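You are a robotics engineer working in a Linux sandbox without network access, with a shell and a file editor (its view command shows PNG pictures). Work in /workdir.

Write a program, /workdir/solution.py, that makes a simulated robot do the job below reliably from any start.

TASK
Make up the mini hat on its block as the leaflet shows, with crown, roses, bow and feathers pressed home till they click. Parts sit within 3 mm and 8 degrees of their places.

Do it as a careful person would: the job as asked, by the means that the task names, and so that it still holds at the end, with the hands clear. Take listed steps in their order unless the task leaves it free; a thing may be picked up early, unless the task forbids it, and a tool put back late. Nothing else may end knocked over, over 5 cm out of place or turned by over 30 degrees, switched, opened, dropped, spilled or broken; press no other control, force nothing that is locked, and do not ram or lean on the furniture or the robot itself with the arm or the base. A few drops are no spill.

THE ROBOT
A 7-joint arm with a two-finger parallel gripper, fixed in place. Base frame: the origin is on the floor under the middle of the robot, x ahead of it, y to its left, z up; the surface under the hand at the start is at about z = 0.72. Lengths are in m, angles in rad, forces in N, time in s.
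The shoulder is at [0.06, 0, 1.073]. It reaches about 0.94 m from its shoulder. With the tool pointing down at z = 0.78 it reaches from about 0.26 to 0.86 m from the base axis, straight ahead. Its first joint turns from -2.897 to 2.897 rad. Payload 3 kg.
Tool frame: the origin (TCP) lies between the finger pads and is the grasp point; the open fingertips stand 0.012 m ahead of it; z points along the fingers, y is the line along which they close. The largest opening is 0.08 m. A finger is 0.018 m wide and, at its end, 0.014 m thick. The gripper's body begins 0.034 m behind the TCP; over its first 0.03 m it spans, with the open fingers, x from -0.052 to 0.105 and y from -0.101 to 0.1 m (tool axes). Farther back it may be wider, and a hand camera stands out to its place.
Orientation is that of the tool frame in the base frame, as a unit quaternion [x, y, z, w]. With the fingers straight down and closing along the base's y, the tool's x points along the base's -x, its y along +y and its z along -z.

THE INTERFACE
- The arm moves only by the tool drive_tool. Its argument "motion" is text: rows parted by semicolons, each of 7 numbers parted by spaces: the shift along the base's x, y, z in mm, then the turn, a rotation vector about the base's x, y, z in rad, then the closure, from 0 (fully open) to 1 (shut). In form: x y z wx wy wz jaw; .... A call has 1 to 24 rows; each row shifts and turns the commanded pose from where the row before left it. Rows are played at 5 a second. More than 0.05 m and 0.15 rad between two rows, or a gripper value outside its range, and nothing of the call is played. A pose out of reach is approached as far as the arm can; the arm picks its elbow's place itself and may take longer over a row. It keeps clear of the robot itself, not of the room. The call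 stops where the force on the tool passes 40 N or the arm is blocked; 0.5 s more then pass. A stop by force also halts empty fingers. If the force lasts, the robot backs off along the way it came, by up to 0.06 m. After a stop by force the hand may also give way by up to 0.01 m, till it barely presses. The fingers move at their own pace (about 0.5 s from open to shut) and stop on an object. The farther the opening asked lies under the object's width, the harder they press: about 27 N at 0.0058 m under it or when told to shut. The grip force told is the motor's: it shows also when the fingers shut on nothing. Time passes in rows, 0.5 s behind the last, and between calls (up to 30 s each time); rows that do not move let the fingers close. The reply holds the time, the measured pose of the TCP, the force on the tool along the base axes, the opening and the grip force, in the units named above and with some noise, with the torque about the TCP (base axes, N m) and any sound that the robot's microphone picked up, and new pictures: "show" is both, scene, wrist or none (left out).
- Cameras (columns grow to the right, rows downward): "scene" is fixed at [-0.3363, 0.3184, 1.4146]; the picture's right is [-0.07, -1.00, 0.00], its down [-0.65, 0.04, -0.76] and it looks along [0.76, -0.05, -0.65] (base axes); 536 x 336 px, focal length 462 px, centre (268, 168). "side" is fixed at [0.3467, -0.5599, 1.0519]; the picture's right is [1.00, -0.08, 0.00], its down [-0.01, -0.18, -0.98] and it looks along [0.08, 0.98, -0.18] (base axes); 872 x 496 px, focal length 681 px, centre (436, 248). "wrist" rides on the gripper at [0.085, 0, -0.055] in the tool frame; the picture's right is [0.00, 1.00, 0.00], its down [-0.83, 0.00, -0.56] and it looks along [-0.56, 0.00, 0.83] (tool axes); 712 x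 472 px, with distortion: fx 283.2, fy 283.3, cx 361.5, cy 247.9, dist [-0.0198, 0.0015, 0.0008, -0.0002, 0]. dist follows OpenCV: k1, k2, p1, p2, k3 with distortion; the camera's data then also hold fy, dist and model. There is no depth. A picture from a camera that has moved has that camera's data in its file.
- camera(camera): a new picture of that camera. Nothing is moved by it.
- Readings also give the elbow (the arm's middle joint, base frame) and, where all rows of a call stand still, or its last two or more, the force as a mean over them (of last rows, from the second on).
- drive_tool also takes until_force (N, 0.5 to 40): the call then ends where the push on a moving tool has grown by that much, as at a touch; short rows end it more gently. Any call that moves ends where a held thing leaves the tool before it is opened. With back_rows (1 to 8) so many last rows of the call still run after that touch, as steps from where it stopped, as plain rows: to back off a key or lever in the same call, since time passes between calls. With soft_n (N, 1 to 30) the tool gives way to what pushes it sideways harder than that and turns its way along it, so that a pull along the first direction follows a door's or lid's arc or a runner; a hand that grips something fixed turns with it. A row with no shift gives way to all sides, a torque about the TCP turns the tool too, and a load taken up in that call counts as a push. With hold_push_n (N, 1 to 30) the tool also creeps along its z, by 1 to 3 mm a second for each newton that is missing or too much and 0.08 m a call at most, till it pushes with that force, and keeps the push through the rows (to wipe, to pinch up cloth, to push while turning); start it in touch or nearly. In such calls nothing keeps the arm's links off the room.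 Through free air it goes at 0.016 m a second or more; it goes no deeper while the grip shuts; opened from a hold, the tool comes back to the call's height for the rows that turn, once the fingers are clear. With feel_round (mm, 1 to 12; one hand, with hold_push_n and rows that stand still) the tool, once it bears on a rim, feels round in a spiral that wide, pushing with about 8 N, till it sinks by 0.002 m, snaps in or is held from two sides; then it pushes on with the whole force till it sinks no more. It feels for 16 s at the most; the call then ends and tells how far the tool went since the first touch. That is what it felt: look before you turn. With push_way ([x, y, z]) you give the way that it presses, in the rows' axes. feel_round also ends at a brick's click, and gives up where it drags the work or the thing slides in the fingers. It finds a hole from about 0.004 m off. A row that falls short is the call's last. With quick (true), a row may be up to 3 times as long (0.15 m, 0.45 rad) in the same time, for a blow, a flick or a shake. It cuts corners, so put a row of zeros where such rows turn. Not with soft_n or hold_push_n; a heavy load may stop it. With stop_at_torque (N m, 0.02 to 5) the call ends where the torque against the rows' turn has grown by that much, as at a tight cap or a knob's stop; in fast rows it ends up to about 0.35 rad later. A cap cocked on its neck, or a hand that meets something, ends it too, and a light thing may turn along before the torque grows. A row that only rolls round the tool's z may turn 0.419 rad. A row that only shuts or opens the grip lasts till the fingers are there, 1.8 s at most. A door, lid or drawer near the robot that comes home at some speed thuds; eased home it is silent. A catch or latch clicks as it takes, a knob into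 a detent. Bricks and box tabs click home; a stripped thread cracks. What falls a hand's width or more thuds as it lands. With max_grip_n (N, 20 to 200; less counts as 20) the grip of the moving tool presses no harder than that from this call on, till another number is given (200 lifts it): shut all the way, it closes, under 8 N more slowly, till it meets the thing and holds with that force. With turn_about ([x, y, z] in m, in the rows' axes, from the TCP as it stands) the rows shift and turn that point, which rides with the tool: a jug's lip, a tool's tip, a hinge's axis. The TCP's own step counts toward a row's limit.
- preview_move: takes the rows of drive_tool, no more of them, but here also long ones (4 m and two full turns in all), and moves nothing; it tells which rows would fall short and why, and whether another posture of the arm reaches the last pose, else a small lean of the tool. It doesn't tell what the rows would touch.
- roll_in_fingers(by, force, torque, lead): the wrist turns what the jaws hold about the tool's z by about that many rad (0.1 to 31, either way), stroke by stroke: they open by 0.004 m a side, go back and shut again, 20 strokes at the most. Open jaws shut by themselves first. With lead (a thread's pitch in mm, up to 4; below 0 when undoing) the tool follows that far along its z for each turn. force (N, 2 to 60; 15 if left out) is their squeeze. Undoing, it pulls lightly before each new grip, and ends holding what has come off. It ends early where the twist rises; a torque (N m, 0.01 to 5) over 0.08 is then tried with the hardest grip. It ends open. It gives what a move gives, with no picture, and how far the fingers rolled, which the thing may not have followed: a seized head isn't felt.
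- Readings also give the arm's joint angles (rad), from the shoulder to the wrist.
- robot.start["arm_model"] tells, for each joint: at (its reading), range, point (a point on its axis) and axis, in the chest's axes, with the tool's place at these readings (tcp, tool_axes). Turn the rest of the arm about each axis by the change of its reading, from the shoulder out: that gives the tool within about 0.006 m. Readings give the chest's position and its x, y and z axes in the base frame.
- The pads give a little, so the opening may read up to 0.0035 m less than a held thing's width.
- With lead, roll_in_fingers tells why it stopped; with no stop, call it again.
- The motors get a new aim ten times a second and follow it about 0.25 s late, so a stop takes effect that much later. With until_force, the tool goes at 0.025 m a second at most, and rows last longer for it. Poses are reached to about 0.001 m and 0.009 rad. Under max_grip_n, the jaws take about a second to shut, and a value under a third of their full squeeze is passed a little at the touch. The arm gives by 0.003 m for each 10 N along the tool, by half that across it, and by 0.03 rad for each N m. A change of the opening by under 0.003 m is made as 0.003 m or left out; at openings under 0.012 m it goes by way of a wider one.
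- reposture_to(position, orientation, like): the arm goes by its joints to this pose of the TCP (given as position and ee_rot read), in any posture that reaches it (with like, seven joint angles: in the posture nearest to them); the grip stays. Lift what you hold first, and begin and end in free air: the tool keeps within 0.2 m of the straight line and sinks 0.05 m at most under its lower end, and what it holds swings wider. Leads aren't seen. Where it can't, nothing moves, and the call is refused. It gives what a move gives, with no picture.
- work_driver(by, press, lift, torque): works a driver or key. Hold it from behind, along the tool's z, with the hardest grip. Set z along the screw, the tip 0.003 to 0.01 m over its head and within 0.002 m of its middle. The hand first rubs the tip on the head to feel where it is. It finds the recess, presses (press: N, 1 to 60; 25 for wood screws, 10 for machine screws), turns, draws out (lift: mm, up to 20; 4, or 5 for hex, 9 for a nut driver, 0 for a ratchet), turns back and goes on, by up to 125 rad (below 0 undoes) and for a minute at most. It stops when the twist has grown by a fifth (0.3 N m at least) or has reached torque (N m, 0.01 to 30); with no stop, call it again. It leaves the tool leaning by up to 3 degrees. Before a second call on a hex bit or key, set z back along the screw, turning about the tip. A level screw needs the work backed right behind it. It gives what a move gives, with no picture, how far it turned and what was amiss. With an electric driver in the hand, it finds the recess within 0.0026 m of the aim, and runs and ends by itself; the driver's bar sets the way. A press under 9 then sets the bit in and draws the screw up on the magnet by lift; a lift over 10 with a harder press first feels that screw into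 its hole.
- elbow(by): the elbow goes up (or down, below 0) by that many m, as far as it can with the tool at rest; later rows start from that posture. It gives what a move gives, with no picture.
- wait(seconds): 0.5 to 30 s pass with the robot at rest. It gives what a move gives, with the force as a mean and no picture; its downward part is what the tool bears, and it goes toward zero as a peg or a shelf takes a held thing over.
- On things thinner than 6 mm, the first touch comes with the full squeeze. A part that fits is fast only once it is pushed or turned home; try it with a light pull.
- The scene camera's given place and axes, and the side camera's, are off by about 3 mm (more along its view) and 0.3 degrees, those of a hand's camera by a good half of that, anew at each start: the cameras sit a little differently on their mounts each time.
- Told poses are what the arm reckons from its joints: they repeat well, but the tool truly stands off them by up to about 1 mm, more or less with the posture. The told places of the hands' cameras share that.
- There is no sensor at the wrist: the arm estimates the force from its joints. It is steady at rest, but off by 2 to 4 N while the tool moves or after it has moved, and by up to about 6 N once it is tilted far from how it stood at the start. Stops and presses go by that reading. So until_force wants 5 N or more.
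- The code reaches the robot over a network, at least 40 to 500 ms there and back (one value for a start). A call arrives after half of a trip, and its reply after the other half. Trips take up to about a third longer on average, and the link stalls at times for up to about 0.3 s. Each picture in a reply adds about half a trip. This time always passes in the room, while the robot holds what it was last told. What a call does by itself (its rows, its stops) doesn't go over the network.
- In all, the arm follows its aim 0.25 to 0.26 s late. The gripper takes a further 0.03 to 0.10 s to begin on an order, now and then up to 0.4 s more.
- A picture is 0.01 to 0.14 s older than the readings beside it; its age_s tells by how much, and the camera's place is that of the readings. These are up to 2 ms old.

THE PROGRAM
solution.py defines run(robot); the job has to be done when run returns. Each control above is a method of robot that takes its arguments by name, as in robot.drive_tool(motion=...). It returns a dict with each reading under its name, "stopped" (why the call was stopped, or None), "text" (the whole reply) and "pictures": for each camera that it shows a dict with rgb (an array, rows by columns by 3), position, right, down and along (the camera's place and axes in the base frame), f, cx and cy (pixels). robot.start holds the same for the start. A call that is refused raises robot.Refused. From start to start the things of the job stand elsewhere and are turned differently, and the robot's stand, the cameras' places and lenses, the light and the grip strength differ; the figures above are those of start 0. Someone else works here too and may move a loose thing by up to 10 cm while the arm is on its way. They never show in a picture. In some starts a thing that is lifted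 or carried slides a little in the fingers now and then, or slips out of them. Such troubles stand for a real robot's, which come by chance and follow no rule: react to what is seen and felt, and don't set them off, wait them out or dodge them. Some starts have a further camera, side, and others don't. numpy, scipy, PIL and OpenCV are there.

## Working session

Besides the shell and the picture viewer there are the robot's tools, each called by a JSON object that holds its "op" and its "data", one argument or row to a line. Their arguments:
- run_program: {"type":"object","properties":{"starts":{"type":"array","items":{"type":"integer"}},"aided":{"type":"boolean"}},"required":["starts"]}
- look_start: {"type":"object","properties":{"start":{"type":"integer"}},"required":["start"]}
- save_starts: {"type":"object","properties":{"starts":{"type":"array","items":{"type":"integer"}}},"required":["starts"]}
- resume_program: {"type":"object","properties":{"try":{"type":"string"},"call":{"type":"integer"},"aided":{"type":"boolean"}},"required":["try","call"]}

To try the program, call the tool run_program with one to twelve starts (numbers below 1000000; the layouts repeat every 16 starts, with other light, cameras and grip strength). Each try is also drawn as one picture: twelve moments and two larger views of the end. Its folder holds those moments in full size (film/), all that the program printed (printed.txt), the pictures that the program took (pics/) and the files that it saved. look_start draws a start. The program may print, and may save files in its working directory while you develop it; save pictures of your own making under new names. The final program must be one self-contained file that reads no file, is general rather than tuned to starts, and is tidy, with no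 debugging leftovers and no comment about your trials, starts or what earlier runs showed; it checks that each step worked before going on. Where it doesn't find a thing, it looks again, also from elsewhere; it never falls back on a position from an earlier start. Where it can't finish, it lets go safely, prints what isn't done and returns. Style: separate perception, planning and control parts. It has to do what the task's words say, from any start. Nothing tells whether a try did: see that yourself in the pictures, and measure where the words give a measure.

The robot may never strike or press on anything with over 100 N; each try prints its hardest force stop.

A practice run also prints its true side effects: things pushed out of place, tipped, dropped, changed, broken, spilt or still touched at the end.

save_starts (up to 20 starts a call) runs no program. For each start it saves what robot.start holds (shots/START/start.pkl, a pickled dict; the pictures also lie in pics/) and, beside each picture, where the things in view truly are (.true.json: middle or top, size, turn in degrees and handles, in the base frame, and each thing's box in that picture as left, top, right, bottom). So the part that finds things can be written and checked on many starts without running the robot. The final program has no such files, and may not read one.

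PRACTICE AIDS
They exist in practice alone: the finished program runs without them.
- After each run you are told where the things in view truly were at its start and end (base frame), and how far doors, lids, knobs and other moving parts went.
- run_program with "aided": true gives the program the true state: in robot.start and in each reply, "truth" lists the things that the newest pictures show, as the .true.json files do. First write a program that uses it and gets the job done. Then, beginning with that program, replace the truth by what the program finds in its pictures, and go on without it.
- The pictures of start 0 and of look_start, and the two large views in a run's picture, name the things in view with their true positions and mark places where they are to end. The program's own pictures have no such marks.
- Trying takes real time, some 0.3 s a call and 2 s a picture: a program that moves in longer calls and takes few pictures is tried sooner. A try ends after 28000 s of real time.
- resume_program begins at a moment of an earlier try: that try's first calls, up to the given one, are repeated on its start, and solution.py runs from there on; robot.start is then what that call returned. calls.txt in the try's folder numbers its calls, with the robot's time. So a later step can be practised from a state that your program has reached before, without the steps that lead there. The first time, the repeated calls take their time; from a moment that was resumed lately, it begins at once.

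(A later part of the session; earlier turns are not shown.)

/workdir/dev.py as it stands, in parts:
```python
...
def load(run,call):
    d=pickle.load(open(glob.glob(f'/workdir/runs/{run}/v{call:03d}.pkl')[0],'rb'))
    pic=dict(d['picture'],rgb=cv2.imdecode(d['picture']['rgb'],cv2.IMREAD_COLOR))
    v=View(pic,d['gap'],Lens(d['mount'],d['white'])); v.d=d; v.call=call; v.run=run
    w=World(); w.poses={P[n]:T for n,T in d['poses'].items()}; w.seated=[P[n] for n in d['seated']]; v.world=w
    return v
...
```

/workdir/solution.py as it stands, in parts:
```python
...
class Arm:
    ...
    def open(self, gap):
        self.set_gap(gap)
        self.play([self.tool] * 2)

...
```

```bash
cd /workdir; ls runs/074_start292/pics | grep png | sed -n 35,70p | tr '\n' ' '; echo; sed -n 1447,1958p solution.py
```

```text
160_wrist.png 165_wrist.png 171_wrist.png 175_wrist.png 182_wrist.png 187_wrist.png 195_wrist.png 199_wrist.png 207_wrist.png 211_wrist.png 222_wrist.png 226_wrist.png 234_wrist.png 238_wrist.png 249_wrist.png 254_wrist.png 262_wrist.png 266_wrist.png 273_wrist.png 283_wrist.png 291_wrist.png 295_wrist.png 306_wrist.png 311_wrist.png 318_wrist.png 327_wrist.png 333_wrist.png 339_wrist.png 347_wrist.png 350_wrist.png 353_wrist.png 359_wrist.png 362_wrist.png 365_wrist.png 377_wrist.png 380_wrist.png 
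class Arm:
    """Moves the hand. Each call starts from the measured pose, so that errors don't add up."""

    def __init__(self, robot):
        self.robot, self.reply = robot, robot.start
        self.lens = calibrate(robot.start['pictures']['wrist'], self.gap)
        self.jaw = 0.0
        self.least_gap = 0.0    # under this gap the fingers have lost what they held
        self.clicked = False

    @property
    def tool(self):
        return pose(self.reply['position'], Rotation.from_quat(self.reply['ee_rot']).as_matrix())

    @property
    def gap(self):
        return self.reply['finger_gap']

    @property
    def holds(self):
        return self.least_gap > 0

    def motion(self, tools):
        rows = [(*(new - old)[:3, 3] / MM, *rotvec(new[:3, :3] @ old[:3, :3].T), self.jaw)
                for old, new in zip([self.tool, *tools], tools[:24])]
        return '; '.join(' '.join(f'{value:.5f}' for value in row) for row in rows)

    def play(self, tools, **options):
        """Drives through the poses; True if the call was stopped."""
        self.reply = self.robot.drive_tool(motion=self.motion(tools), **options)
        self.clicked |= 'snap' in str(self.reply.get('heard'))
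        if self.gap < self.least_gap:
            self.least_gap = 0.0
            raise Trouble('it slipped out of the fingers')
        return bool(self.reply['stopped'])

    def reaches(self, corners):
        tools = [tool for leg in zip([self.tool, *corners], corners) for tool in glide(*leg, 0.3, 0.7)]
        try:
            return 'would fall short' not in self.robot.preview_move(motion=self.motion(tools))
        except self.robot.Refused:
            return False

    def elbow_drift(self):
        """How far the elbow has swung off the line from shoulder to hand, as it does when the hand turns a lot."""
        return self.reply['joint angles'][2]

    def tangled(self):
        """Whether the elbow stays far off, or the wrist has turned over, so that the joints soon meet their ends."""
        return abs(self.elbow_drift()) > 0.6 or abs(self.reply['joint angles'][4]) > 2

    def reposture(self, tool, like):
        with suppress(self.robot.Refused):
            self.reply = self.robot.reposture_to(position=tool[:3, 3].tolist(), like=list(map(float, like)),
                                                 orientation=Rotation.from_matrix(tool[:3, :3]).as_quat().tolist())

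    def straighten(self):
        """Swings the elbow back in small steps, with the hand at rest; failing that, goes up to a plain posture."""
        for _ in range(5):
            back = np.clip(self.elbow_drift(), -0.5, 0.5)
            if abs(back) > 0.15:
                self.reposture(self.tool, np.add(self.reply['joint angles'], (back, 0, -back, 0, 0, 0, 0)))
        if self.tangled():
            outward = bearing(self.tool[:3, 3])
            self.reposture(station(outward, 0.45, 0), (outward, -0.3, 0, 2.4, 0, 1, 0))

    def move(self, goal, step=0.04):
        """Goes straight to a pose through free air."""
        for _ in range(4):
            if self.play(glide(self.tool, goal, step)):
                kind = Cramped if "robot's body" in self.reply['stopped'] else Trouble
                raise kind('the hand was stopped on its way')
            if near(self.tool, goal, 2 * MM, 1.5 * DEG):
                return
        raise Trouble('a pose is out of reach')

    def lower(self, goal, force, step=2 * MM):
        """Goes over a pose and slowly down to it; True if it met that force on the way."""
        for _ in range(int((self.tool - goal)[2, 3] / (20 * step)) + 1):
            over = shifted(goal, UP * max((self.tool - goal)[2, 3] - step, 0))
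            if self.play(glide(self.tool, over, 4 * MM) + glide(over, goal, step), until_force=force):
                return True
        return False

    def draw_up(self, height):
        """Goes slowly up; False if that takes force. A stop or two may come from the friction of the joints."""
        goal = shifted(self.tool, UP * height)
        for _ in range(3):
            stopped = self.play(glide(self.tool, goal, 2 * MM), until_force=5)
            if not stopped or near(self.tool, goal, height / 2, np.inf):
                return True
        return False

    def work_in(self, force):
        """Circles under a light push till the held part slips into its place."""
        self.play([self.tool] * 3, hold_push_n=force, feel_round=4, push_way=[0, 0, -1])

    def drag(self, shift, force):
        """Slides what lies under the fingertips along, under a light push; gives how far they have gone."""
        start = self.tool
        self.play([start] * 3, hold_push_n=force, push_way=[0, 0, -1])
        self.play(glide(self.tool, shifted(self.tool, shift), 3 * MM), hold_push_n=force, push_way=[0, 0, -1])
        return (self.tool - start)[:3, 3] * (1, 1, 0)

    def set_gap(self, gap):
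        """Takes effect with the next move."""
        self.jaw, self.least_gap = float(np.clip(1 - gap / 0.08, 0, 1)), 0.0

    def open(self, gap):
        self.set_gap(gap)
        self.play([self.tool] * 2)

    def close(self, width):
        """Shuts the fingers; True if they hold something of that width."""
        self.open(0.0)
        self.clicked = False
        if abs(self.gap - width) < 1.5 * MM + 0.15 * width:
            self.least_gap = 0.5 * self.gap
        return self.holds

    def view(self):
        self.play([self.tool], show='wrist')
        return View(self.reply['pictures']['wrist'], self.gap, self.lens)


# ======================================================================================
# The job
# ======================================================================================

ORDER = [BRIM, CROWN, BAND, *ROSES, BOW, *FEATHERS, PIN]


class Job:
    def __init__(self, robot):
        self.arm, self.world = Arm(robot), World()
        scene = robot.start['pictures']['scene']
        self.middle = scene['position'] + scene['along'] * (TABLE_Z - scene['position'][2]) / scene['along'][2]
        self.held = None        # the part in the fingers
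        self.handle = None
        self.in_hand = None     # its pose in the tool frame
        self.origin = None      # where it was taken from
        self.banned = []        # tool poses that didn't work
        self.rack_slid = 0.0    # how far the rack has been slid from its place
        self.leeway = 0.0       # grows while there seems to be no room for the hand

    def work(self):
        self.survey()
        if pin_gets_shut_in(self.world):
            self.attempt(self.stage, PIN)
        for part in ORDER:
            self.attempt(self.mount, part)
        self.withdraw()

    def attempt(self, step, part):
        """Repeats a step, from wherever the part has got to, till it has worked."""
        self.leeway = 0.0
        for _ in range(9):
            try:
                self.free_hand()
                return step(part)
            except Trouble as trouble:
                print(f'{part.name}: {trouble}')
        raise Hopeless(f'gave up on the {part.name}')

    def stand_down(self):
        """Leaves things safe when the job can't be finished."""
        with suppress(Trouble, self.arm.robot.Refused):
            if self.arm.holds:
                self.set_down(self.origin)
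        with suppress(Trouble, self.arm.robot.Refused):
            if self.held:
                self.release()
            self.withdraw()

    # ---- Moving about ----

    def space(self, part=None):
        return Space(self.world, part or self.held, self.banned, self.leeway)

    def travel(self, goal, gap=None):
        """Goes up, across and down; on the way across the fingers go to the gap."""
        boxes = [hand_boxes(self.arm.gap), hand_boxes(gap or self.arm.gap)]
        if self.held:
            boxes += [bounds(apply(self.in_hand, piece.corners)) for piece in self.held.pieces]
        up, over = self.space().route(self.arm.tool, goal, np.vstack(boxes))
        if not near(self.arm.tool, up, 2 * MM, np.inf):
            self.arm.move(up, 0.03)
        if gap:
            self.arm.set_gap(gap)
        self.cross(over)
        if not near(over, goal, MM, np.inf):
            self.arm.move(goal, 0.02)

    def cross(self, goal):
        """Goes across over the things; if the elbow swings in toward the robot's body, it is first brought back."""
        step = 0.03 if self.held else 0.045
        try:
            self.arm.move(goal, step)
        except Cramped:
            self.straighten()
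            self.arm.move(goal, step)

    def rise(self, height):
        self.arm.move(shifted(self.arm.tool, UP * height), 0.015)

    def withdraw(self):
        """Goes up clear of things, as far as the arm can."""
        with suppress(Trouble):
            self.rise(np.clip(SURVEY_Z - self.arm.tool[2, 3], 0, 0.1))

    def straighten(self):
        if abs(self.arm.elbow_drift()) > 0.3 or self.arm.tangled():
            self.withdraw()
            self.arm.straighten()

    # ---- Looking ----

    def survey(self):
        """Looks the table over from two arcs, and closely at the rack and at doubtful finds."""
        arm, world, views = self.arm, self.world, []
        arm.move(shifted(arm.tool, UP * max(0.0, SURVEY_Z - arm.tool[2, 3])))
        self.straighten()
        with suppress(Trouble):
            self.cross(station(bearing(arm.tool[:3, 3]), 0.45, 0))
        for tool in survey_stations(self.middle, arm.tool):
            self.straighten()
            if arm.reaches([tool]):
                with suppress(Trouble):
                    self.cross(tool)
                    views.append(arm.view())
        if len(views) < 2:
            raise Trouble('the arm cannot look the table over')
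        world.map_table(views, self.middle)
        if RACK in world.poses:
            close_views = self.look_round(apply(world.poses[RACK], RACK.middle), 4)
            world.confirm(RACK, close_views)
            views += close_views
        world.add_small_parts(views, self.middle)
        for part in list(world.hunches):
            if not self.look_for(part, [world.hunches.pop(part)], 2):
                world.poses.pop(part, None)
        for part in (CROWN, BAND, PIN):
            if part not in world.poses:
                self.look_for(part, blind_spots(world, views), 2)

    def look_round(self, target, count, part=None):
        views = []
        self.straighten()
        for tool in self.space(part).viewpoints(target):
            if len(views) < count and self.arm.reaches([tool]):
                with suppress(Trouble):
                    self.travel(tool)
                    views.append(self.arm.view())
        return views

    def look_for(self, part, places, count):
        """Looks at one place after the other, and straight at a doubtful find, till the part is found."""
        def found_at(place):
            views = self.look_round(place, count, part)
            return bool(views) and self.world.find_again(part, views, place)

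        hunches = self.world.hunches
        for place in places:
            hunches.pop(part, None)
            if found_at(place) or part in hunches and found_at(hunches.pop(part)):
                return True
        return False

    def find(self, part):
        """Looks for a part that isn't where it was thought to be, from more and more places."""
        poses = self.world.poses
        places = [apply(poses[thing], thing.middle) for thing in (part, RACK, BLOCK) if thing in poses]
        if self.look_for(part, [np.minimum(place, (1, 1, TABLE_Z + 0.05)) for place in places], 3):
            return
        self.survey()
        if part not in self.world.poses and not self.look_for(part, search_places(self.middle), 2):
            raise Hopeless(f'the {part.name} is nowhere to be seen')

    # ---- Handling ----

    def plan(self, part, goals, seating):
        """The best transfer that the arm can follow; None if there is none."""
        self.straighten()
        for _ in range(12):
            transfer = best_transfer(part, self.world.poses[part], goals, self.space(part), seating)
            if transfer is None:
                return None
            grasp, release = self.world.poses[part] @ transfer.grip, transfer.goal @ transfer.grip
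            way = [shifted(tool, UP * rise) for tool in (grasp, release) for rise in (0.1, 0, 0.1)]
            if self.arm.reaches(way):
                return transfer
            self.banned.append(release if self.arm.reaches(way[:3]) else grasp)
        return None

    def take(self, part, transfer):
        """Picks a part up; False if a close look shows that it lies elsewhere than was planned for."""
        arm, world, handle = self.arm, self.world, transfer.handle
        planned = world.poses[part]
        self.travel(shifted(planned @ transfer.grip, UP * HOVER), open_gap(handle))
        if not world.confirm(part, [arm.view()]):
            self.find(part)
            if not near(planned, world.poses[part], 3 * MM, 8 * DEG):
                return False
            self.travel(shifted(planned @ transfer.grip, UP * HOVER), open_gap(handle))
        grasp = world.poses[part] @ transfer.grip
        if (not near(planned, world.poses[part], 8 * MM, 12 * DEG)
                or np.isinf(self.space(part).cost(grasp, open_gap(handle)))):
            return False
        arm.move(shifted(grasp, UP * (HOVER - 0.01)))
        touched = arm.lower(shifted(grasp, UP * 4 * MM), 7, 4 * MM) or arm.lower(grasp, 7, MM)
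        if touched and not near(arm.tool, grasp, 2.5 * MM, np.inf):
            self.banned.append(grasp)
            self.rise(HOVER)
            raise Trouble('the fingers met something on the way down')
        self.held, self.handle, self.origin = part, handle, world.poses[part]
        self.in_hand = inverse(arm.tool) @ self.origin
        self.in_hand[1, 3] -= apply(self.in_hand, handle.middle)[1]
        if not arm.close(handle.width):
            raise Trouble('the fingers missed it')
        if part in TRIMMINGS and not arm.draw_up(0.01):
            self.banned.append(grasp)
            arm.lower(grasp, 7)
            raise Trouble('its stem is jammed')
        arm.move(shifted(grasp, UP * 0.03), 0.015)
        if self.check_hold(arm.view()) > 7 * MM:
            raise Trouble('it has slid in the fingers')
        return True

    def check_hold(self, view):
        """Sights the held part; gives how far it has slid."""
        before, self.in_hand = self.in_hand, held_pose(self.held, self.in_hand, self.handle, view)
        self.world.poses[self.held] = view.tool @ self.in_hand
        return np.linalg.norm(apply(self.in_hand - before, self.handle.middle))

    def release(self):
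        arm, part, tool = self.arm, self.held, self.arm.tool
        self.world.poses[part], self.held = tool @ self.in_hand, None
        arm.open(max(open_gap(self.handle) if part is CROWN else release_gap(self.handle), arm.gap + 4 * MM))
        if part is CROWN and abs((inverse(tool) @ arm.tool)[1, 3]) > 2 * MM:
            # The hand is drawn aside: a pad clings, and is stripped off downward.
            arm.lower(shifted(arm.tool, -UP * 0.011), 30)
        if part in FEATHERS and tilt_of(self.world.poses[part]) < 45 * DEG and not self.handle.seats:
            arm.move(arm.tool @ pose((0, 0, -0.016)), 8 * MM)   # out from under the vane
        self.rise(HOVER)

    def set_down(self, goal):
        arm, part, hole = self.arm, self.held, self.world.hole_at(goal)
        if not near(arm.tool, goal @ inverse(self.in_hand), 3 * MM, 5 * DEG):
            self.travel(shifted(goal @ inverse(self.in_hand), UP * 0.025))
            if hole is not None and part in TRIMMINGS:
                self.check_hold(arm.view())
                at_mouth = shifted(goal, UP * (hole[2] + part.lead - goal[2, 3]))
                goal = shifted(goal, self.find_hole(at_mouth @ inverse(self.in_hand), feel=True))
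            arm.lower(goal @ inverse(self.in_hand), 6, 3 * MM)
        self.release()

    def free_hand(self):
        """After a trouble: what the hand still holds goes back to where it came from, and is looked for afresh."""
        part = self.held
        if self.arm.holds:
            self.set_down(self.origin)
        elif part:
            self.release()
        if part:
            self.find(part)

    def slide(self, thing, ways, force):
        """Slides a thing under the fingertips, in the first of the ways that the arm can follow; gives how far."""
        for tool, shift in islice(ways, 10):
            if self.arm.reaches([shifted(tool, UP * 0.1), tool, shifted(tool, shift)]):
                self.travel(shifted(tool, UP * 0.02), MM)
                self.arm.lower(shifted(tool, -UP * 4 * MM), 5, 1.5 * MM)
                shift = self.arm.drag(shift, force)
                self.world.note(thing, shifted(self.world.poses[thing], shift))
                self.rise(HOVER)
                return np.linalg.norm(shift)
        return 0.0

    def make_room(self, part):
        """Helps the hand to get at a part: a lying feather is dragged out, or else the rack is eased away, once."""
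        poses = self.world.poses
        if part in FEATHERS and 85 < tilt_of(poses[part]) / DEG < 105:
            if self.slide(part, self.space(part).feather_drags(part), 6):
                return
        if RACK in poses and self.rack_slid < 0.01 and np.isinf(taking_cost(part, self.world)):
            self.rack_slid += self.slide(RACK, self.space(RACK).rack_drags(part), 7)

    def stage(self, part):
        """Lays a part down where it can be taken up the right way for its seat."""
        for _ in range(4):
            if part not in self.world.poses:
                self.find(part)
            transfer = (self.plan(part, hole_goals(part, self.world), False)
                        or self.plan(part, staging_goals(part, self.world, self.banned), False))
            if transfer is None:
                self.banned.clear()
                self.make_room(part)
                self.leeway += 2.5 * MM
                self.find(part)
                raise Trouble('the hand has no way to take it')
            if self.take(part, transfer):
                self.set_down(transfer.goal)
                if part in TRIMMINGS or not self.world.confirm(part, [self.arm.view()]):
                    self.find(part)
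                return
        raise Trouble('it keeps turning up elsewhere')

    def mount(self, part):
        for _ in range(6):
            for thing in (seat_of(part)[0], part):
                if thing not in self.world.poses:
                    self.find(thing)
            transfer = self.plan(part, seat_goals(part, self.world), True)
            if transfer is None:
                self.stage(part)
            elif self.take(part, transfer):
                self.put_on(part)
                self.release()
                return self.check_seat(part)
        raise Trouble('it keeps turning up elsewhere')

    def check_seat(self, part):
        world = self.world
        if world.confirm_seated(part, [self.arm.view()]):
            return
        if world.confirm_seated(part, self.look_round(apply(world.poses[part], part.middle), 3, part)):
            return
        if not self.arm.clicked:
            raise Trouble('it does not sit in its place')
        world.seated.append(part)

    def put_on(self, part):
        """Brings the held part home, with a fresh look after each miss."""
        for _ in range(1 if part is PIN else 3):    # a pin that has missed may have turned in the fingers
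            seat = self.line_up(part)
            try:
                return self.insert(part, seat @ inverse(self.in_hand))
            except Missed as miss:
                print(f'{part.name}: {miss}')
                self.rise(max(0.0, (seat - self.arm.tool @ self.in_hand)[2, 3] + part.lead + 0.016))
        raise Trouble('it does not go home')

    def line_up(self, part):
        """Brings the held part over its seat and sights both; gives the pose that the part is to reach."""
        base = seat_of(part)[0]
        for _ in range(4):
            goal, _ = best_goal(self.space(), self.handle, inverse(self.in_hand), seat_goals(part, self.world))
            if goal is None:
                raise Trouble('it cannot reach its seat as it is held')
            seat, tool = inverse(self.world.poses[base]) @ goal, goal @ inverse(self.in_hand)
            peek = -38 * MM * unit(tool[:3, 0] * (1, 1, 0)) * (part is BRIM)
            self.travel(shifted(tool, UP * (part.lead + 0.016) + peek))
            view = self.arm.view()
            self.check_hold(view)
            if not self.world.confirm(base, [view]):
                self.set_down(self.origin)
                self.find(base)
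                raise Trouble('the hat has been moved')
            goal = self.world.poses[base] @ seat
            if near(goal @ inverse(self.in_hand), tool, 4 * MM, 5 * DEG):
                return goal
        raise Trouble('it keeps sliding in the fingers')

    def insert(self, part, home):
        """Lowers the held part into or onto its seat, and presses it till it clicks if it is to."""
        def short_by(height):
            return not arm.clicked and arm.tool[2, 3] > home[2, 3] + height

        arm = self.arm
        arm.clicked = False
        if part is PIN or part in TRIMMINGS:
            home = shifted(home, self.find_hole(shifted(home, UP * (part.lead - part.drop))))
        else:
            arm.move(shifted(home, UP * (part.lead + 6 * MM)))
        for force in (7,) if part is PIN else (7, 9, 12):
            if short_by(0 if force == 7 else 2.5 * MM):
                arm.lower(shifted(home, -UP * MM), force, 3 * MM)
        if short_by(2.5 * MM) and part is not PIN:
            arm.work_in(15)
        for force in (8, 15, 22, 30):
            if part.clicks and not arm.clicked:
                arm.lower(shifted(arm.tool, -UP * (4 + 0.4 * force) * MM), force)
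        if part.clicks and not arm.clicked:
            raise Missed('it did not click')
        if short_by(part.lead / 2):
            raise Missed('it sticks half way')

    def find_hole(self, mouth, feel=False):
        """Probes about a tool pose that should have the tip at a hole's mouth; gives the shift at which it has."""
        arm, misses = self.arm, []
        for count in range(12):
            tool = shifted(mouth, next_probe(mouth, misses))
            arm.lower(shifted(tool, UP * ((arm.tool - tool)[2, 3] - (4 if misses else 10) * MM)), 5, 4 * MM)
            arm.lower(shifted(tool, -UP * 6.5 * MM), 5, 1.5 * MM)
            if feel and count % 4 == 1 and (arm.tool - mouth)[2, 3] > -4 * MM:
                arm.work_in(8)
            shift = (arm.tool - mouth)[:3, 3]
            if arm.clicked or shift[2] < -4 * MM:
                return shift * (1, 1, 0)
            misses.append(shift)
            self.rise(8 * MM)
        raise Missed('its tip did not find the hole')


def run(robot):
    job = Job(robot)
    try:
        job.work()
        print('The hat is made up.')
    except (Trouble, Hopeless, robot.Refused) as trouble:
        job.stand_down()
        print(f'Stopped: {trouble}. Not done:', ', '.join(part.name for part in ORDER if part not in job.world.seated))
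```

```bash
cd /workdir; python3 - <<'E'
from PIL import Image, ImageDraw
import json
ns=['254','262','266','273','283','291']
W,H=712,472
im=Image.new('RGB',(W*2,H*3))
for i,n in enumerate(ns):
    p=Image.open(f'runs/074_start292/pics/{n}_wrist.png').convert('RGB')
    d=ImageDraw.Draw(p); d.text((5,5),n,fill=(255,0,0))
    im.paste(p,((i%2)*W,(i//2)*H))
    j=json.load(open(f'runs/074_start292/pics/{n}_wrist.json')); print(n,j['position'],j['along'])
im.save('tmp/m292.png')
E
sed -n 225,275p runs/074_start292/calls.txt | tr '\n' ';'; sed -n 237,312p solution.py
```

```text
254 [0.6484, 0.2898, 0.9211] [-0.4141, 0.3795, -0.8273]
262 [0.6491, 0.2922, 0.9013] [-0.4327, 0.3659, -0.824]
266 [0.3905, 0.4889, 0.8954] [-0.5035, -0.2385, -0.8305]
273 [0.3887, 0.489, 0.9192] [-0.5061, -0.2413, -0.828]
283 [0.6031, 0.3315, 0.9218] [-0.4204, 0.3703, -0.8284]
291 [0.6018, 0.3301, 0.9008] [-0.4152, 0.378, -0.8274]
225 341.1 s drive_tool;226 343.0 s drive_tool;227 344.0 s drive_tool;228 344.9 s drive_tool;229 346.4 s drive_tool;230 349.1 s drive_tool;231 350.7 s drive_tool;232 351.5 s drive_tool;233 353.3 s drive_tool;234 355.8 s drive_tool;235 356.9 s drive_tool;236 358.1 s drive_tool;237 359.5 s drive_tool;238 360.4 s drive_tool;239 362.6 s drive_tool;240 364.1 s reposture_to;241 365.2 s reposture_to;242 366.4 s reposture_to;243 367.6 s reposture_to;244 368.8 s reposture_to;245 368.9 s preview_move;246 371.6 s drive_tool;247 373.2 s drive_tool;248 374.1 s drive_tool;249 375.1 s drive_tool;250 377.9 s drive_tool;251 379.4 s drive_tool;252 380.6 s drive_tool;253 382.4 s drive_tool;254 383.5 s drive_tool;255 384.3 s drive_tool;256 385.5 s drive_tool;257 387.9 s drive_tool;258 388.9 s drive_tool;259 389.8 s drive_tool;260 391.5 s drive_tool;261 393.9 s drive_tool;262 394.7 s drive_tool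;263 395.9 s drive_tool;264 397.8 s drive_tool;265 398.8 s drive_tool;266 400.1 s drive_tool;267 401.3 s drive_tool;268 402.8 s drive_tool;269 403.6 s drive_tool;270 408.2 s preview_move;271 409.1 s drive_tool;272 414.6 s drive_tool;273 416.2 s drive_tool;274 417.1 s drive_tool;275 418.1 s drive_tool;def stem():
    return lathe('green', [(1.2, -9), (1.8, -8), (1.8, 0)])


def make_rose(colour):
    bloom = lathe(colour, [(8.4, 3.8), (12.6, 7), (13.7, 14), (11.3, 16.8), (4.5, 19)])
    by_the_flats = Handle((0, 0, 11), 27, range(15, 360, 30))
    by_the_corners = Handle((0, 0, 11), 27, range(0, 360, 30), cost=0.3)
    return Part(colour + ' rose', [bloom, lathe('green', [(4.5, 0), (8.4, 3.8)]), stem()],
                handles=[by_the_flats, by_the_corners],
                rests=((0, 0), (0, 52), (0, 90), (0, 105), (0, 180)), lead=9 * MM, clicks=True)


def make_bow():
    sections = [(4, 2.9, 4.8, 12.4), (14, 5.5, 2.5, 16.6), (16.6, 4, 4.1, 16.1)]
    wings = [Piece('blue', [(side * x, y, z) for x, half, *zs in sections for y in (-half, half) for z in zs])
             for side in (-1, 1)]
    knot = lathe('blue', [(4, 0), (5.6, 3), (5.6, 13), (4, 16.3)])
    by_the_wings = [Handle((0, y, 10), 33, (90, 270), cost=1, seats=False) for y in (-2, 2)]
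    return Part('bow', [knot, *wings, stem()], handles=[Handle((0, 0, 9), 12, (0, 180)), *by_the_wings],
                rests=((0, 0), (0, 38), (90, 0), (0, 90), (105, 0), (0, 180)), period=np.pi, lead=9 * MM, clicks=True)


def make_feather(name):
    blades = [[(-2.5, 16), (2.2, 16), (-6.5, 30), (6.5, 30), (-8.2, 48), (13.6, 48)],
              [(-8.2, 48), (13.6, 48), (-6.3, 64), (20, 64), (0.7, 73), (22.8, 73), (8.7, 78), (21, 78), (16.5, 79.3)]]
    vane = [Piece('vane', [(x, y, z) for x, z in blade for y in (-0.2, 0.2)]) for blade in blades]
    ferrule = lathe('brass', [(5.5, 0), (5.5, 11.5), (5.2, 14.3), (3, 16.2)])
    by_the_vane = [Handle((3, 0, 52), 3, (0, 180)), Handle((5, 0, 62), 3, (0, 180), cost=0.4)]
    by_the_ferrule = [Handle((0, y, 11), 11, (90, 270) if y else range(0, 360, 15), cost=1 if y else 1.3, seats=False)
                      for y in (-2, 2, 0)]
    return Part(name, [ferrule, *vane, stem()], handles=by_the_vane + by_the_ferrule,
                rests=((94, 0), (-94, 0), (0, 77)), period=2 * np.pi, lead=9 * MM, clicks=True)


SOCKETS = {name: heading(angle * DEG)[:2] * 52 for name, angle in (
    ('red rose', 195), ('pink rose', 245), ('yellow rose', 295), ('bow', 345),
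    ('left feather', 145), ('right feather', 35))}
RACK_HOLES = [(x, y, 44) for x in (-30, 30) for y in (-90, -30, 30, 90)]

BLOCK = Part('block', [lathe('brown', [(62, 20.7), (62, 28)]), lathe('black', [(61.5, 0), (61.5, 8.4)]),
                       lathe('brown', [(17.5, 28), (17.5, 49), (12.5, 58)])], rings=[(0, 0, 58.1, 3.28)])
RACK = Part('rack', [box('wood', (-55, 55), (-115, 115), (0, 44))], period=np.pi)
BRIM = Part('brim', [lathe('straw', [(75.3, 3.4), (75.3, 3.6)]), lathe('any', [(80, 0), (80, 3.4)]),
                     lathe('straw', [(22, 3.5), (22, 15), (20.5, 18.4)]),
                     *[lathe('green', [(5.45, 3.5), (5.45, 14.3)], *at) for at in SOCKETS.values()]],
            rings=[(0, 0, 18.4, 18.1), *[(*at, 14.3, 2.37) for at in SOCKETS.values()]],
            handles=[Handle((0, 0, 11), 44),
                     *[Handle((*at, 11.5), 11, cost=1.5, seats=False) for at in SOCKETS.values()]],
            period=2 * np.pi, lead=30 * MM)
# Pads that are upright on the crown's thin wall can wedge in it, so it is held aslant.
CROWN = Part('crown', [lathe('straw', [(25.5, 0), (25.5, 42.2), (22.2, 46)])],
             rings=[(0, 0, 46.1, 4.5), (0, 0, 46.1, 2.0)], handles=[Handle((0, 0, 31), 51, slant=18)],
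             rests=((0, 0), (0, 90), (0, 180)), lead=26.5 * MM, clicks=True)
BAND = Part('band', tube('purple', 26.65, 29.3, 13.3), handles=[Handle((0, 0, 7), 58.5)], lead=45 * MM)
PIN = Part('pin', [lathe('pearl', [(4, -10), (6.3, -6), (7.5, -1), (7.3, 2.5), (5.8, 6.5), (3.5, 9), (1, 10)]),
                   lathe('steel', [(0.6, -45), (1.25, -44), (1.25, -10)])],
           handles=[Handle((0, 0, 0), 15 + abs(skew) / 80, range(0, 360, 6), skew,
                           cost=(skew / 40) ** 2, seats=not skew)
                    for skew in (0, 20, -20, 38, -38, 52, -52, 63, -63, 72, -72, 79, -79)],
           rests=((0, 81.5),), lead=35 * MM, drop=5 * MM)
ROSES = [make_rose(colour) for colour in ('red', 'pink', 'yellow')]
BOW = make_bow()
FEATHERS = [make_feather(name) for name in ('left feather', 'right feather')]
TRIMMINGS = [*ROSES, BOW, *FEATHERS]


def seat_of(part):
    """The thing that a part goes on, and the part's pose there."""
    if part is BRIM:
        return BLOCK, pose(UP * 28 * MM)
    if part is PIN:
        return CROWN, pose(UP * 56 * MM)
    if part in TRIMMINGS:
        return BRIM, pose(np.array([*SOCKETS[part.name], 14.3]) * MM)
    return BRIM, pose(UP * (3.5 if part is CROWN else 4) * MM)
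```

View /workdir/tmp/m292.png

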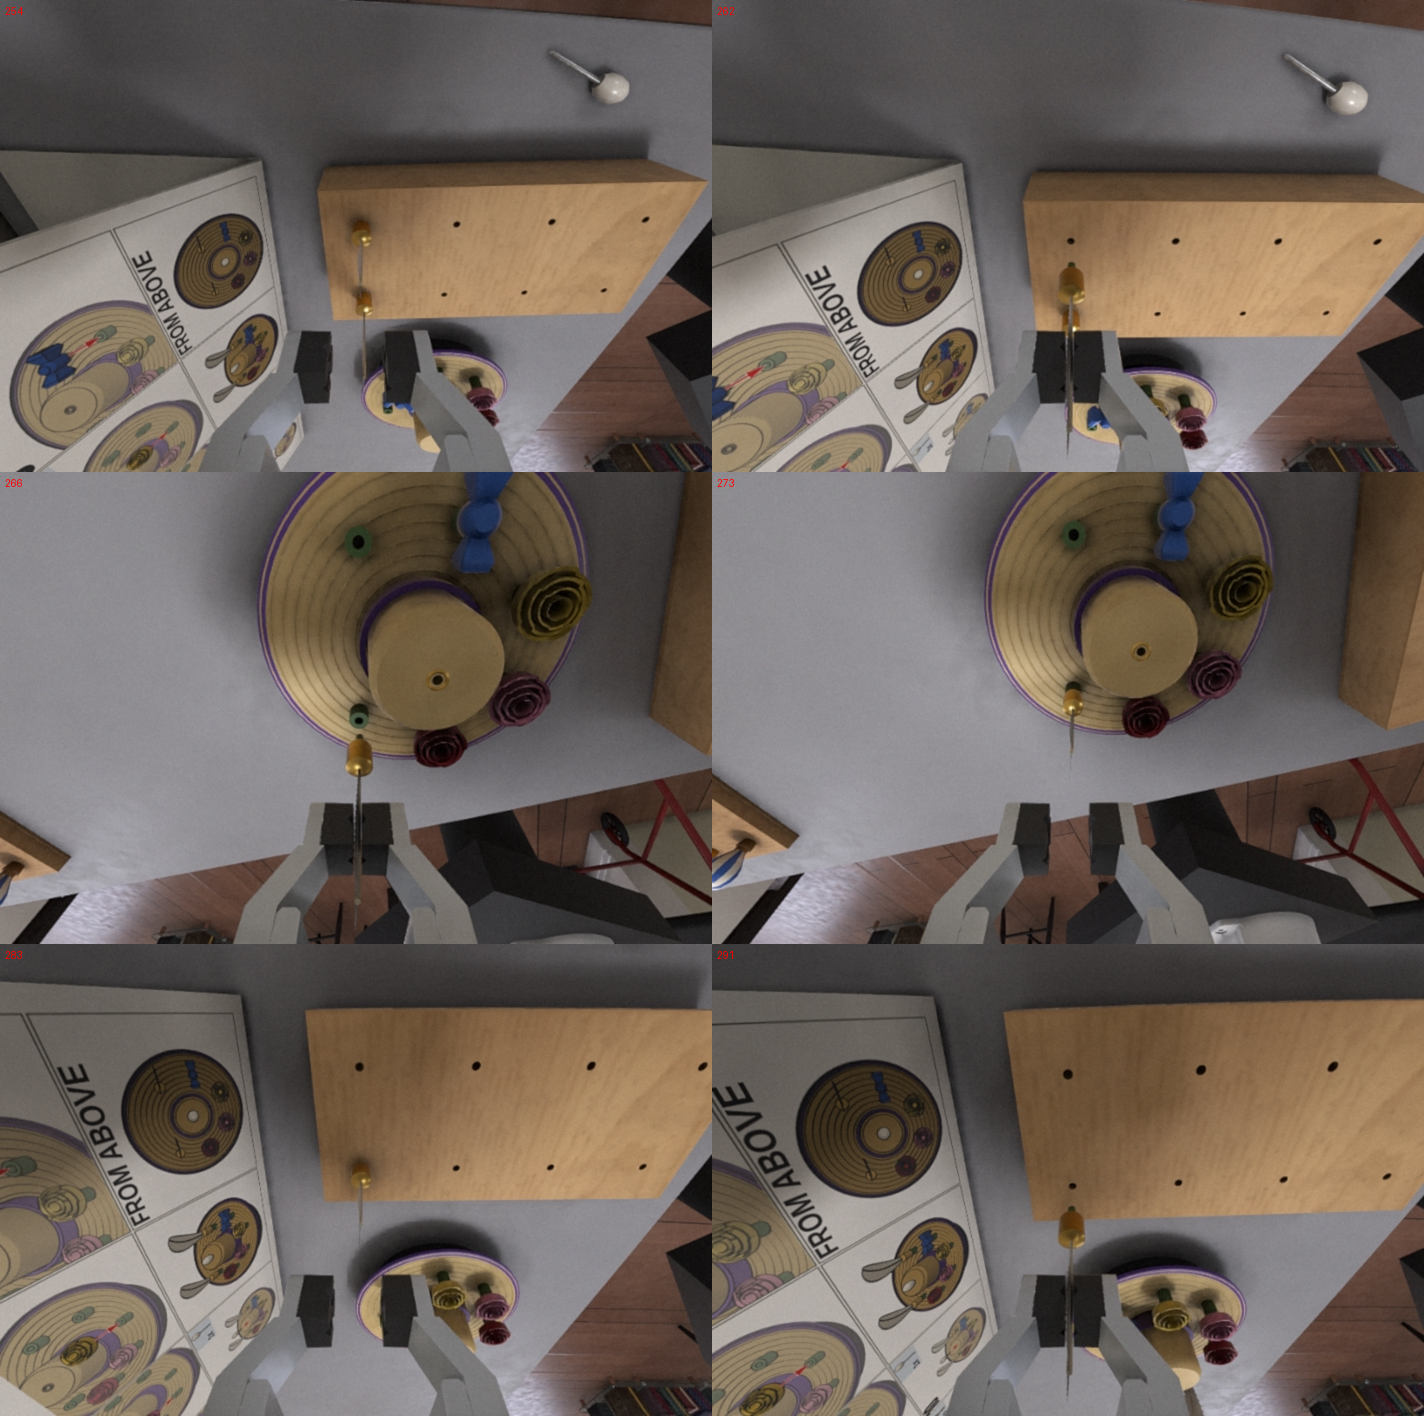

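```bash
cd /workdir; python3 - <<'E'
from PIL import Image, ImageDraw
import json
ns=['306','311','318','327','333','339']
W,H=712,472
im=Image.new('RGB',(W*2,H*3))
for i,n in enumerate(ns):
    p=Image.open(f'runs/074_start292/pics/{n}_wrist.png').convert('RGB')
    d=ImageDraw.Draw(p); d.text((5,5),n,fill=(255,0,0))
    im.paste(p,((i%2)*W,(i//2)*H))
    j=json.load(open(f'runs/074_start292/pics/{n}_wrist.json')); print(n,j['position'],j['along'])
im.save('tmp/m292.png')
E
sed -n 1184,1236p solution.py; sed -n 1314,1446p solution.py
```

```text
306 [0.4658, 0.5248, 0.92] [-0.5076, -0.2297, -0.8304]
311 [0.457, 0.1543, 0.842] [0.5096, 0.2159, -0.8329]
318 [0.4567, 0.1544, 0.8217] [0.5094, 0.2155, -0.833]
327 [0.1757, 0.5792, 0.8418] [-0.479, -0.279, -0.8323]
333 [0.0867, 0.526, 0.8862] [-0.146, -0.097, -0.9846]
339 [0.0861, 0.5257, 0.8666] [-0.1479, -0.1024, -0.9836]
class Space:
    """The room that the hand has while it handles one part."""

    def __init__(self, world, part=None, banned=(), leeway=0.0):
        self.world, self.banned, self.costs = world, banned, {}
        self.leeway = leeway    # by how much things may be lower than they are taken to be; a touch will tell
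        tall = thinned(world.clutter[world.clutter[:, 2] > TABLE_Z + 0.23], 0.02)
        walls = [tall + UP * rise for rise in np.arange(0.04, 0.4, 0.04)]
        known = world.skins(part)
        self.points = np.vstack([known, world.clutter, *walls])
        self.margins = np.where(np.arange(len(self.points)) < len(known), 0, 3 * MM)

    def clearances(self, tool, boxes):
        """Distance from each box to the nearest obstacle other than the table, up to 3 cm."""
        lowest = heights_over_table(boxes, tool).min() + TABLE_Z
        local = apply(inverse(tool), self.points)
        close = ((self.points[:, 2] > lowest - 0.03) & np.all(local > boxes[:, 0].min(0) - 0.03, 1)
                 & np.all(local < boxes[:, 1].max(0) + 0.03, 1))
        return (box_distances(boxes, local[close]) - self.margins[close]).min(1, initial=0.03)

    def cost(self, tool, gap):
        """Cost of coming straight down to a pose."""
        if any(near(tool, banned, 0.02, 12 * DEG) for banned in self.banned):
            return np.inf
        key = ((tool.round(4) + 0.0).tobytes(), gap)
        if key not in self.costs:
            boxes = hand_boxes(gap)
            clearances = self.clearances(shifted(tool, UP * self.leeway), boxes)
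            for rise in np.arange(self.leeway + 0.01, HOVER + MM, 0.01):
                if np.isfinite(tightness(clearances)) and clearances.min() < 0.025:
                    clearances = np.minimum(clearances, self.clearances(shifted(tool, UP * rise), boxes))
            self.costs[key] = float(tightness(clearances))
        return self.costs[key]

    def route(self, start, end, boxes):
        """Corners of the lowest clear way from start to end: up, across and down."""
        def clearance(corners):
            tools = np.array([corners[0], *glide(*corners, 0.025, 0.2)])
            if np.isinf(strain(tools[[0, -1]])).any() and corners[0][2, 3] > lowest:
                return -1.0
            return min(min(self.clearances(tool, boxes).min(), heights_over_table(boxes, tool).min()) for tool in tools)

        lowest, tried = max(start[2, 3], end[2, 3]), []
        for height in lowest + np.arange(0, 0.25, 0.02):
            corners = [shifted(tool, UP * (height - tool[2, 3])) for tool in (start, end)]
            tried.append((clearance(corners), corners))
            if tried[-1][0] > 0.02:
                break
        room, corners = max(tried, key=lambda entry: entry[0])
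        if room < 2 * MM:
            raise Trouble('no clear way for the hand')
        return corners

class Transfer:
    """A way to take a part up and to bring it to a goal."""
    handle: Handle
    grip: np.ndarray    # the tool in the part's frame
    goal: np.ndarray
    cost: float


def open_gap(handle):
    """With a skew grip the fingers start wide, and turn the part's shaft aside as they shut."""
    return min(max(handle.width + 14 * MM, 26 * MM * np.tan(abs(handle.skew) * DEG)), 0.08)


def release_gap(handle):
    return max(handle.width + 6 * MM, 14 * MM)


def grips_of(handle):
    """Tool poses in the part's frame that close on a handle, and their costs."""
    if handle.skew:
        square, rolls = FINGERS_DOWN @ turn((0, -82 * DEG, 0)), (handle.skew, handle.skew + 180)
        pitches = range(2, 47, 2)
    else:
        square, rolls = FINGERS_DOWN, (0,)
        pitches = (6, 12, 18, 25, 31, 37, 45, 57, 64, 70, 76, 82, 90, 100, 110, 135, 155, 168, 180)
    spin, roll, pitch, aside, deep = (values.ravel() for values in np.meshgrid(
        handle.spins, rolls, [0, *pitches, *-np.array(pitches)], (0, -4.5, 4.5), (0, 2, 4, 6, 8)))
    grips = np.tile(np.eye(4), (len(spin), 1, 1))
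    grips[:, :3, :3] = (turn(np.outer(spin, UP * DEG)) @ square @ turn(np.outer(roll, UP * DEG))
                        @ turn(np.outer(-pitch, (0, DEG, 0))))
    grips[:, :3, 3] = handle.middle - np.einsum('ijk,ik->ij', grips[:, :3, :3], np.c_[aside, 0 * aside, deep] * MM)
    return grips, handle.cost + 0.05 * deep + 0.08 * np.abs(aside) + 4 * (np.abs(pitch) < handle.slant)


def open_cost(tools, gap):
    """Cost of tool poses over the bare table."""
    return strain(tools) + tightness(heights_over_table(hand_boxes(gap), tools) + 0.7 * MM)


def best_goal(space, handle, grip, goals):
    """The cheapest of the goals for a part held with that grip, with its cost."""
    gap, best = release_gap(handle), (None, np.inf)
    tools = np.array([goal @ grip for goal, _ in goals])
    costs = np.array([cost for _, cost in goals]) + open_cost(tools, gap)
    for index in np.argsort(costs):
        if costs[index] < best[1]:
            option = goals[index][0], costs[index] + space.cost(tools[index], gap)
            best = min(best, option, key=lambda entry: entry[1])
    return best


def best_transfer(part, start, goals, space, seating):
    """The cheapest way to bring a part from start to one of the goals; None if there is none."""
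    best = Transfer(None, None, None, np.inf)
    for handle in [handle for handle in part.handles if goals and (handle.seats or not seating)]:
        grips, costs = grips_of(handle)
        costs = costs + open_cost(start @ grips, open_gap(handle))
        # To seat a part, the camera has to see the end that goes in first.
        usable = np.isfinite(costs) & ((grips[:, 2, 0] < 0.5) | (not seating))
        grips, costs = grips[usable], costs[usable]
        least = costs + np.min([cost + open_cost(goal @ grips, release_gap(handle)) for goal, cost in goals], axis=0)
        for index in np.argsort(least):
            grip, bound = grips[index], least[index] + 0.1
            if bound >= best.cost:
                break
            extra = tightness(box_distances(hand_boxes(open_gap(handle)), apply(inverse(grip), part.skin)).min(1))
            if bound + extra < best.cost:
                extra += space.cost(start @ grip, open_gap(handle))
            if bound + extra < best.cost:
                goal, cost = best_goal(space, handle, grip, goals)
                best = min(best, Transfer(handle, grip, goal, costs[index] + extra + cost), key=lambda way: way.cost)
    return best if np.isfinite(best.cost) else None


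def taking_cost(part, world):
    """Cost of just lifting a part; inf where the hand can't."""
    start = world.poses[part]
    transfer = best_transfer(part, start, [(start, 0)], Space(world, part), False)
    return transfer.cost if transfer else np.inf


def with_moved(world, thing, shift):
    """The world as it will be when a thing has been slid along."""
    later = world.copy()
    later.note(thing, shifted(world.poses[thing], shift))
    return later


def with_hat_made(world):
    """The world as it will be when only the pin is left."""
    later = world.copy()
    for part in (BRIM, CROWN, BAND, *TRIMMINGS):
        if part not in world.seated:
            goals, transfer = seat_goals(part, later), None
            if part is BRIM and part in world.poses:
                transfer = best_transfer(part, world.poses[part], goals, Space(later, part), True)
            later.poses[part] = transfer.goal if transfer else min(goals, key=lambda goal: goal[1])[0]
    return later


def pin_gets_shut_in(world):
    """Whether the pin is much easier to take now than it will be beside the finished hat."""
    return (PIN in world.poses and BLOCK in world.poses
            and taking_cost(PIN, with_hat_made(world)) > taking_cost(PIN, world) + 1)


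def hole_goals(part, world):
    """Poses in which a trimming may be let go so that it slides into a free hole of the rack."""
    holes = [hole for hole in world.free_holes(part) if not near(world.poses[part], pose(hole), 6 * MM, np.inf)]
    return [(upright(hole + UP * 4 * MM, yaw), 0.0) for hole in holes for yaw in np.arange(0, 360, 20) * DEG]


def staging_goals(part, world, banned):
    """Poses on the table from which a part can be brought on, a trimming to the rack and others to their seats."""
    later = with_hat_made(world) if part is PIN else world
    space, holes, goals = Space(later, part, banned), hole_goals(part, world), []
    for spot in Space(world, part).free_spots(part.radius + 0.02):
        for rest in part.rests:
            yaws = yaws_of(part, rest, 30 * DEG)
            for yaw in yaws:
                start = resting(part, rest, yaw, spot)
                onward = best_transfer(part, start, holes or seat_goals(part, later), space, not holes)
                spins = np.arange(0, 360, 15 if len(yaws) == 1 else 360) * DEG
                # At worst the part gets into the open, and less upturned.
                cost = onward.cost if onward else 20 + 6 * tilt_of(start)
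                goals += [(start @ upright((0, 0, 0), spin), cost) for spin in spins]
    return goals


# ======================================================================================
# Control
# ======================================================================================
```

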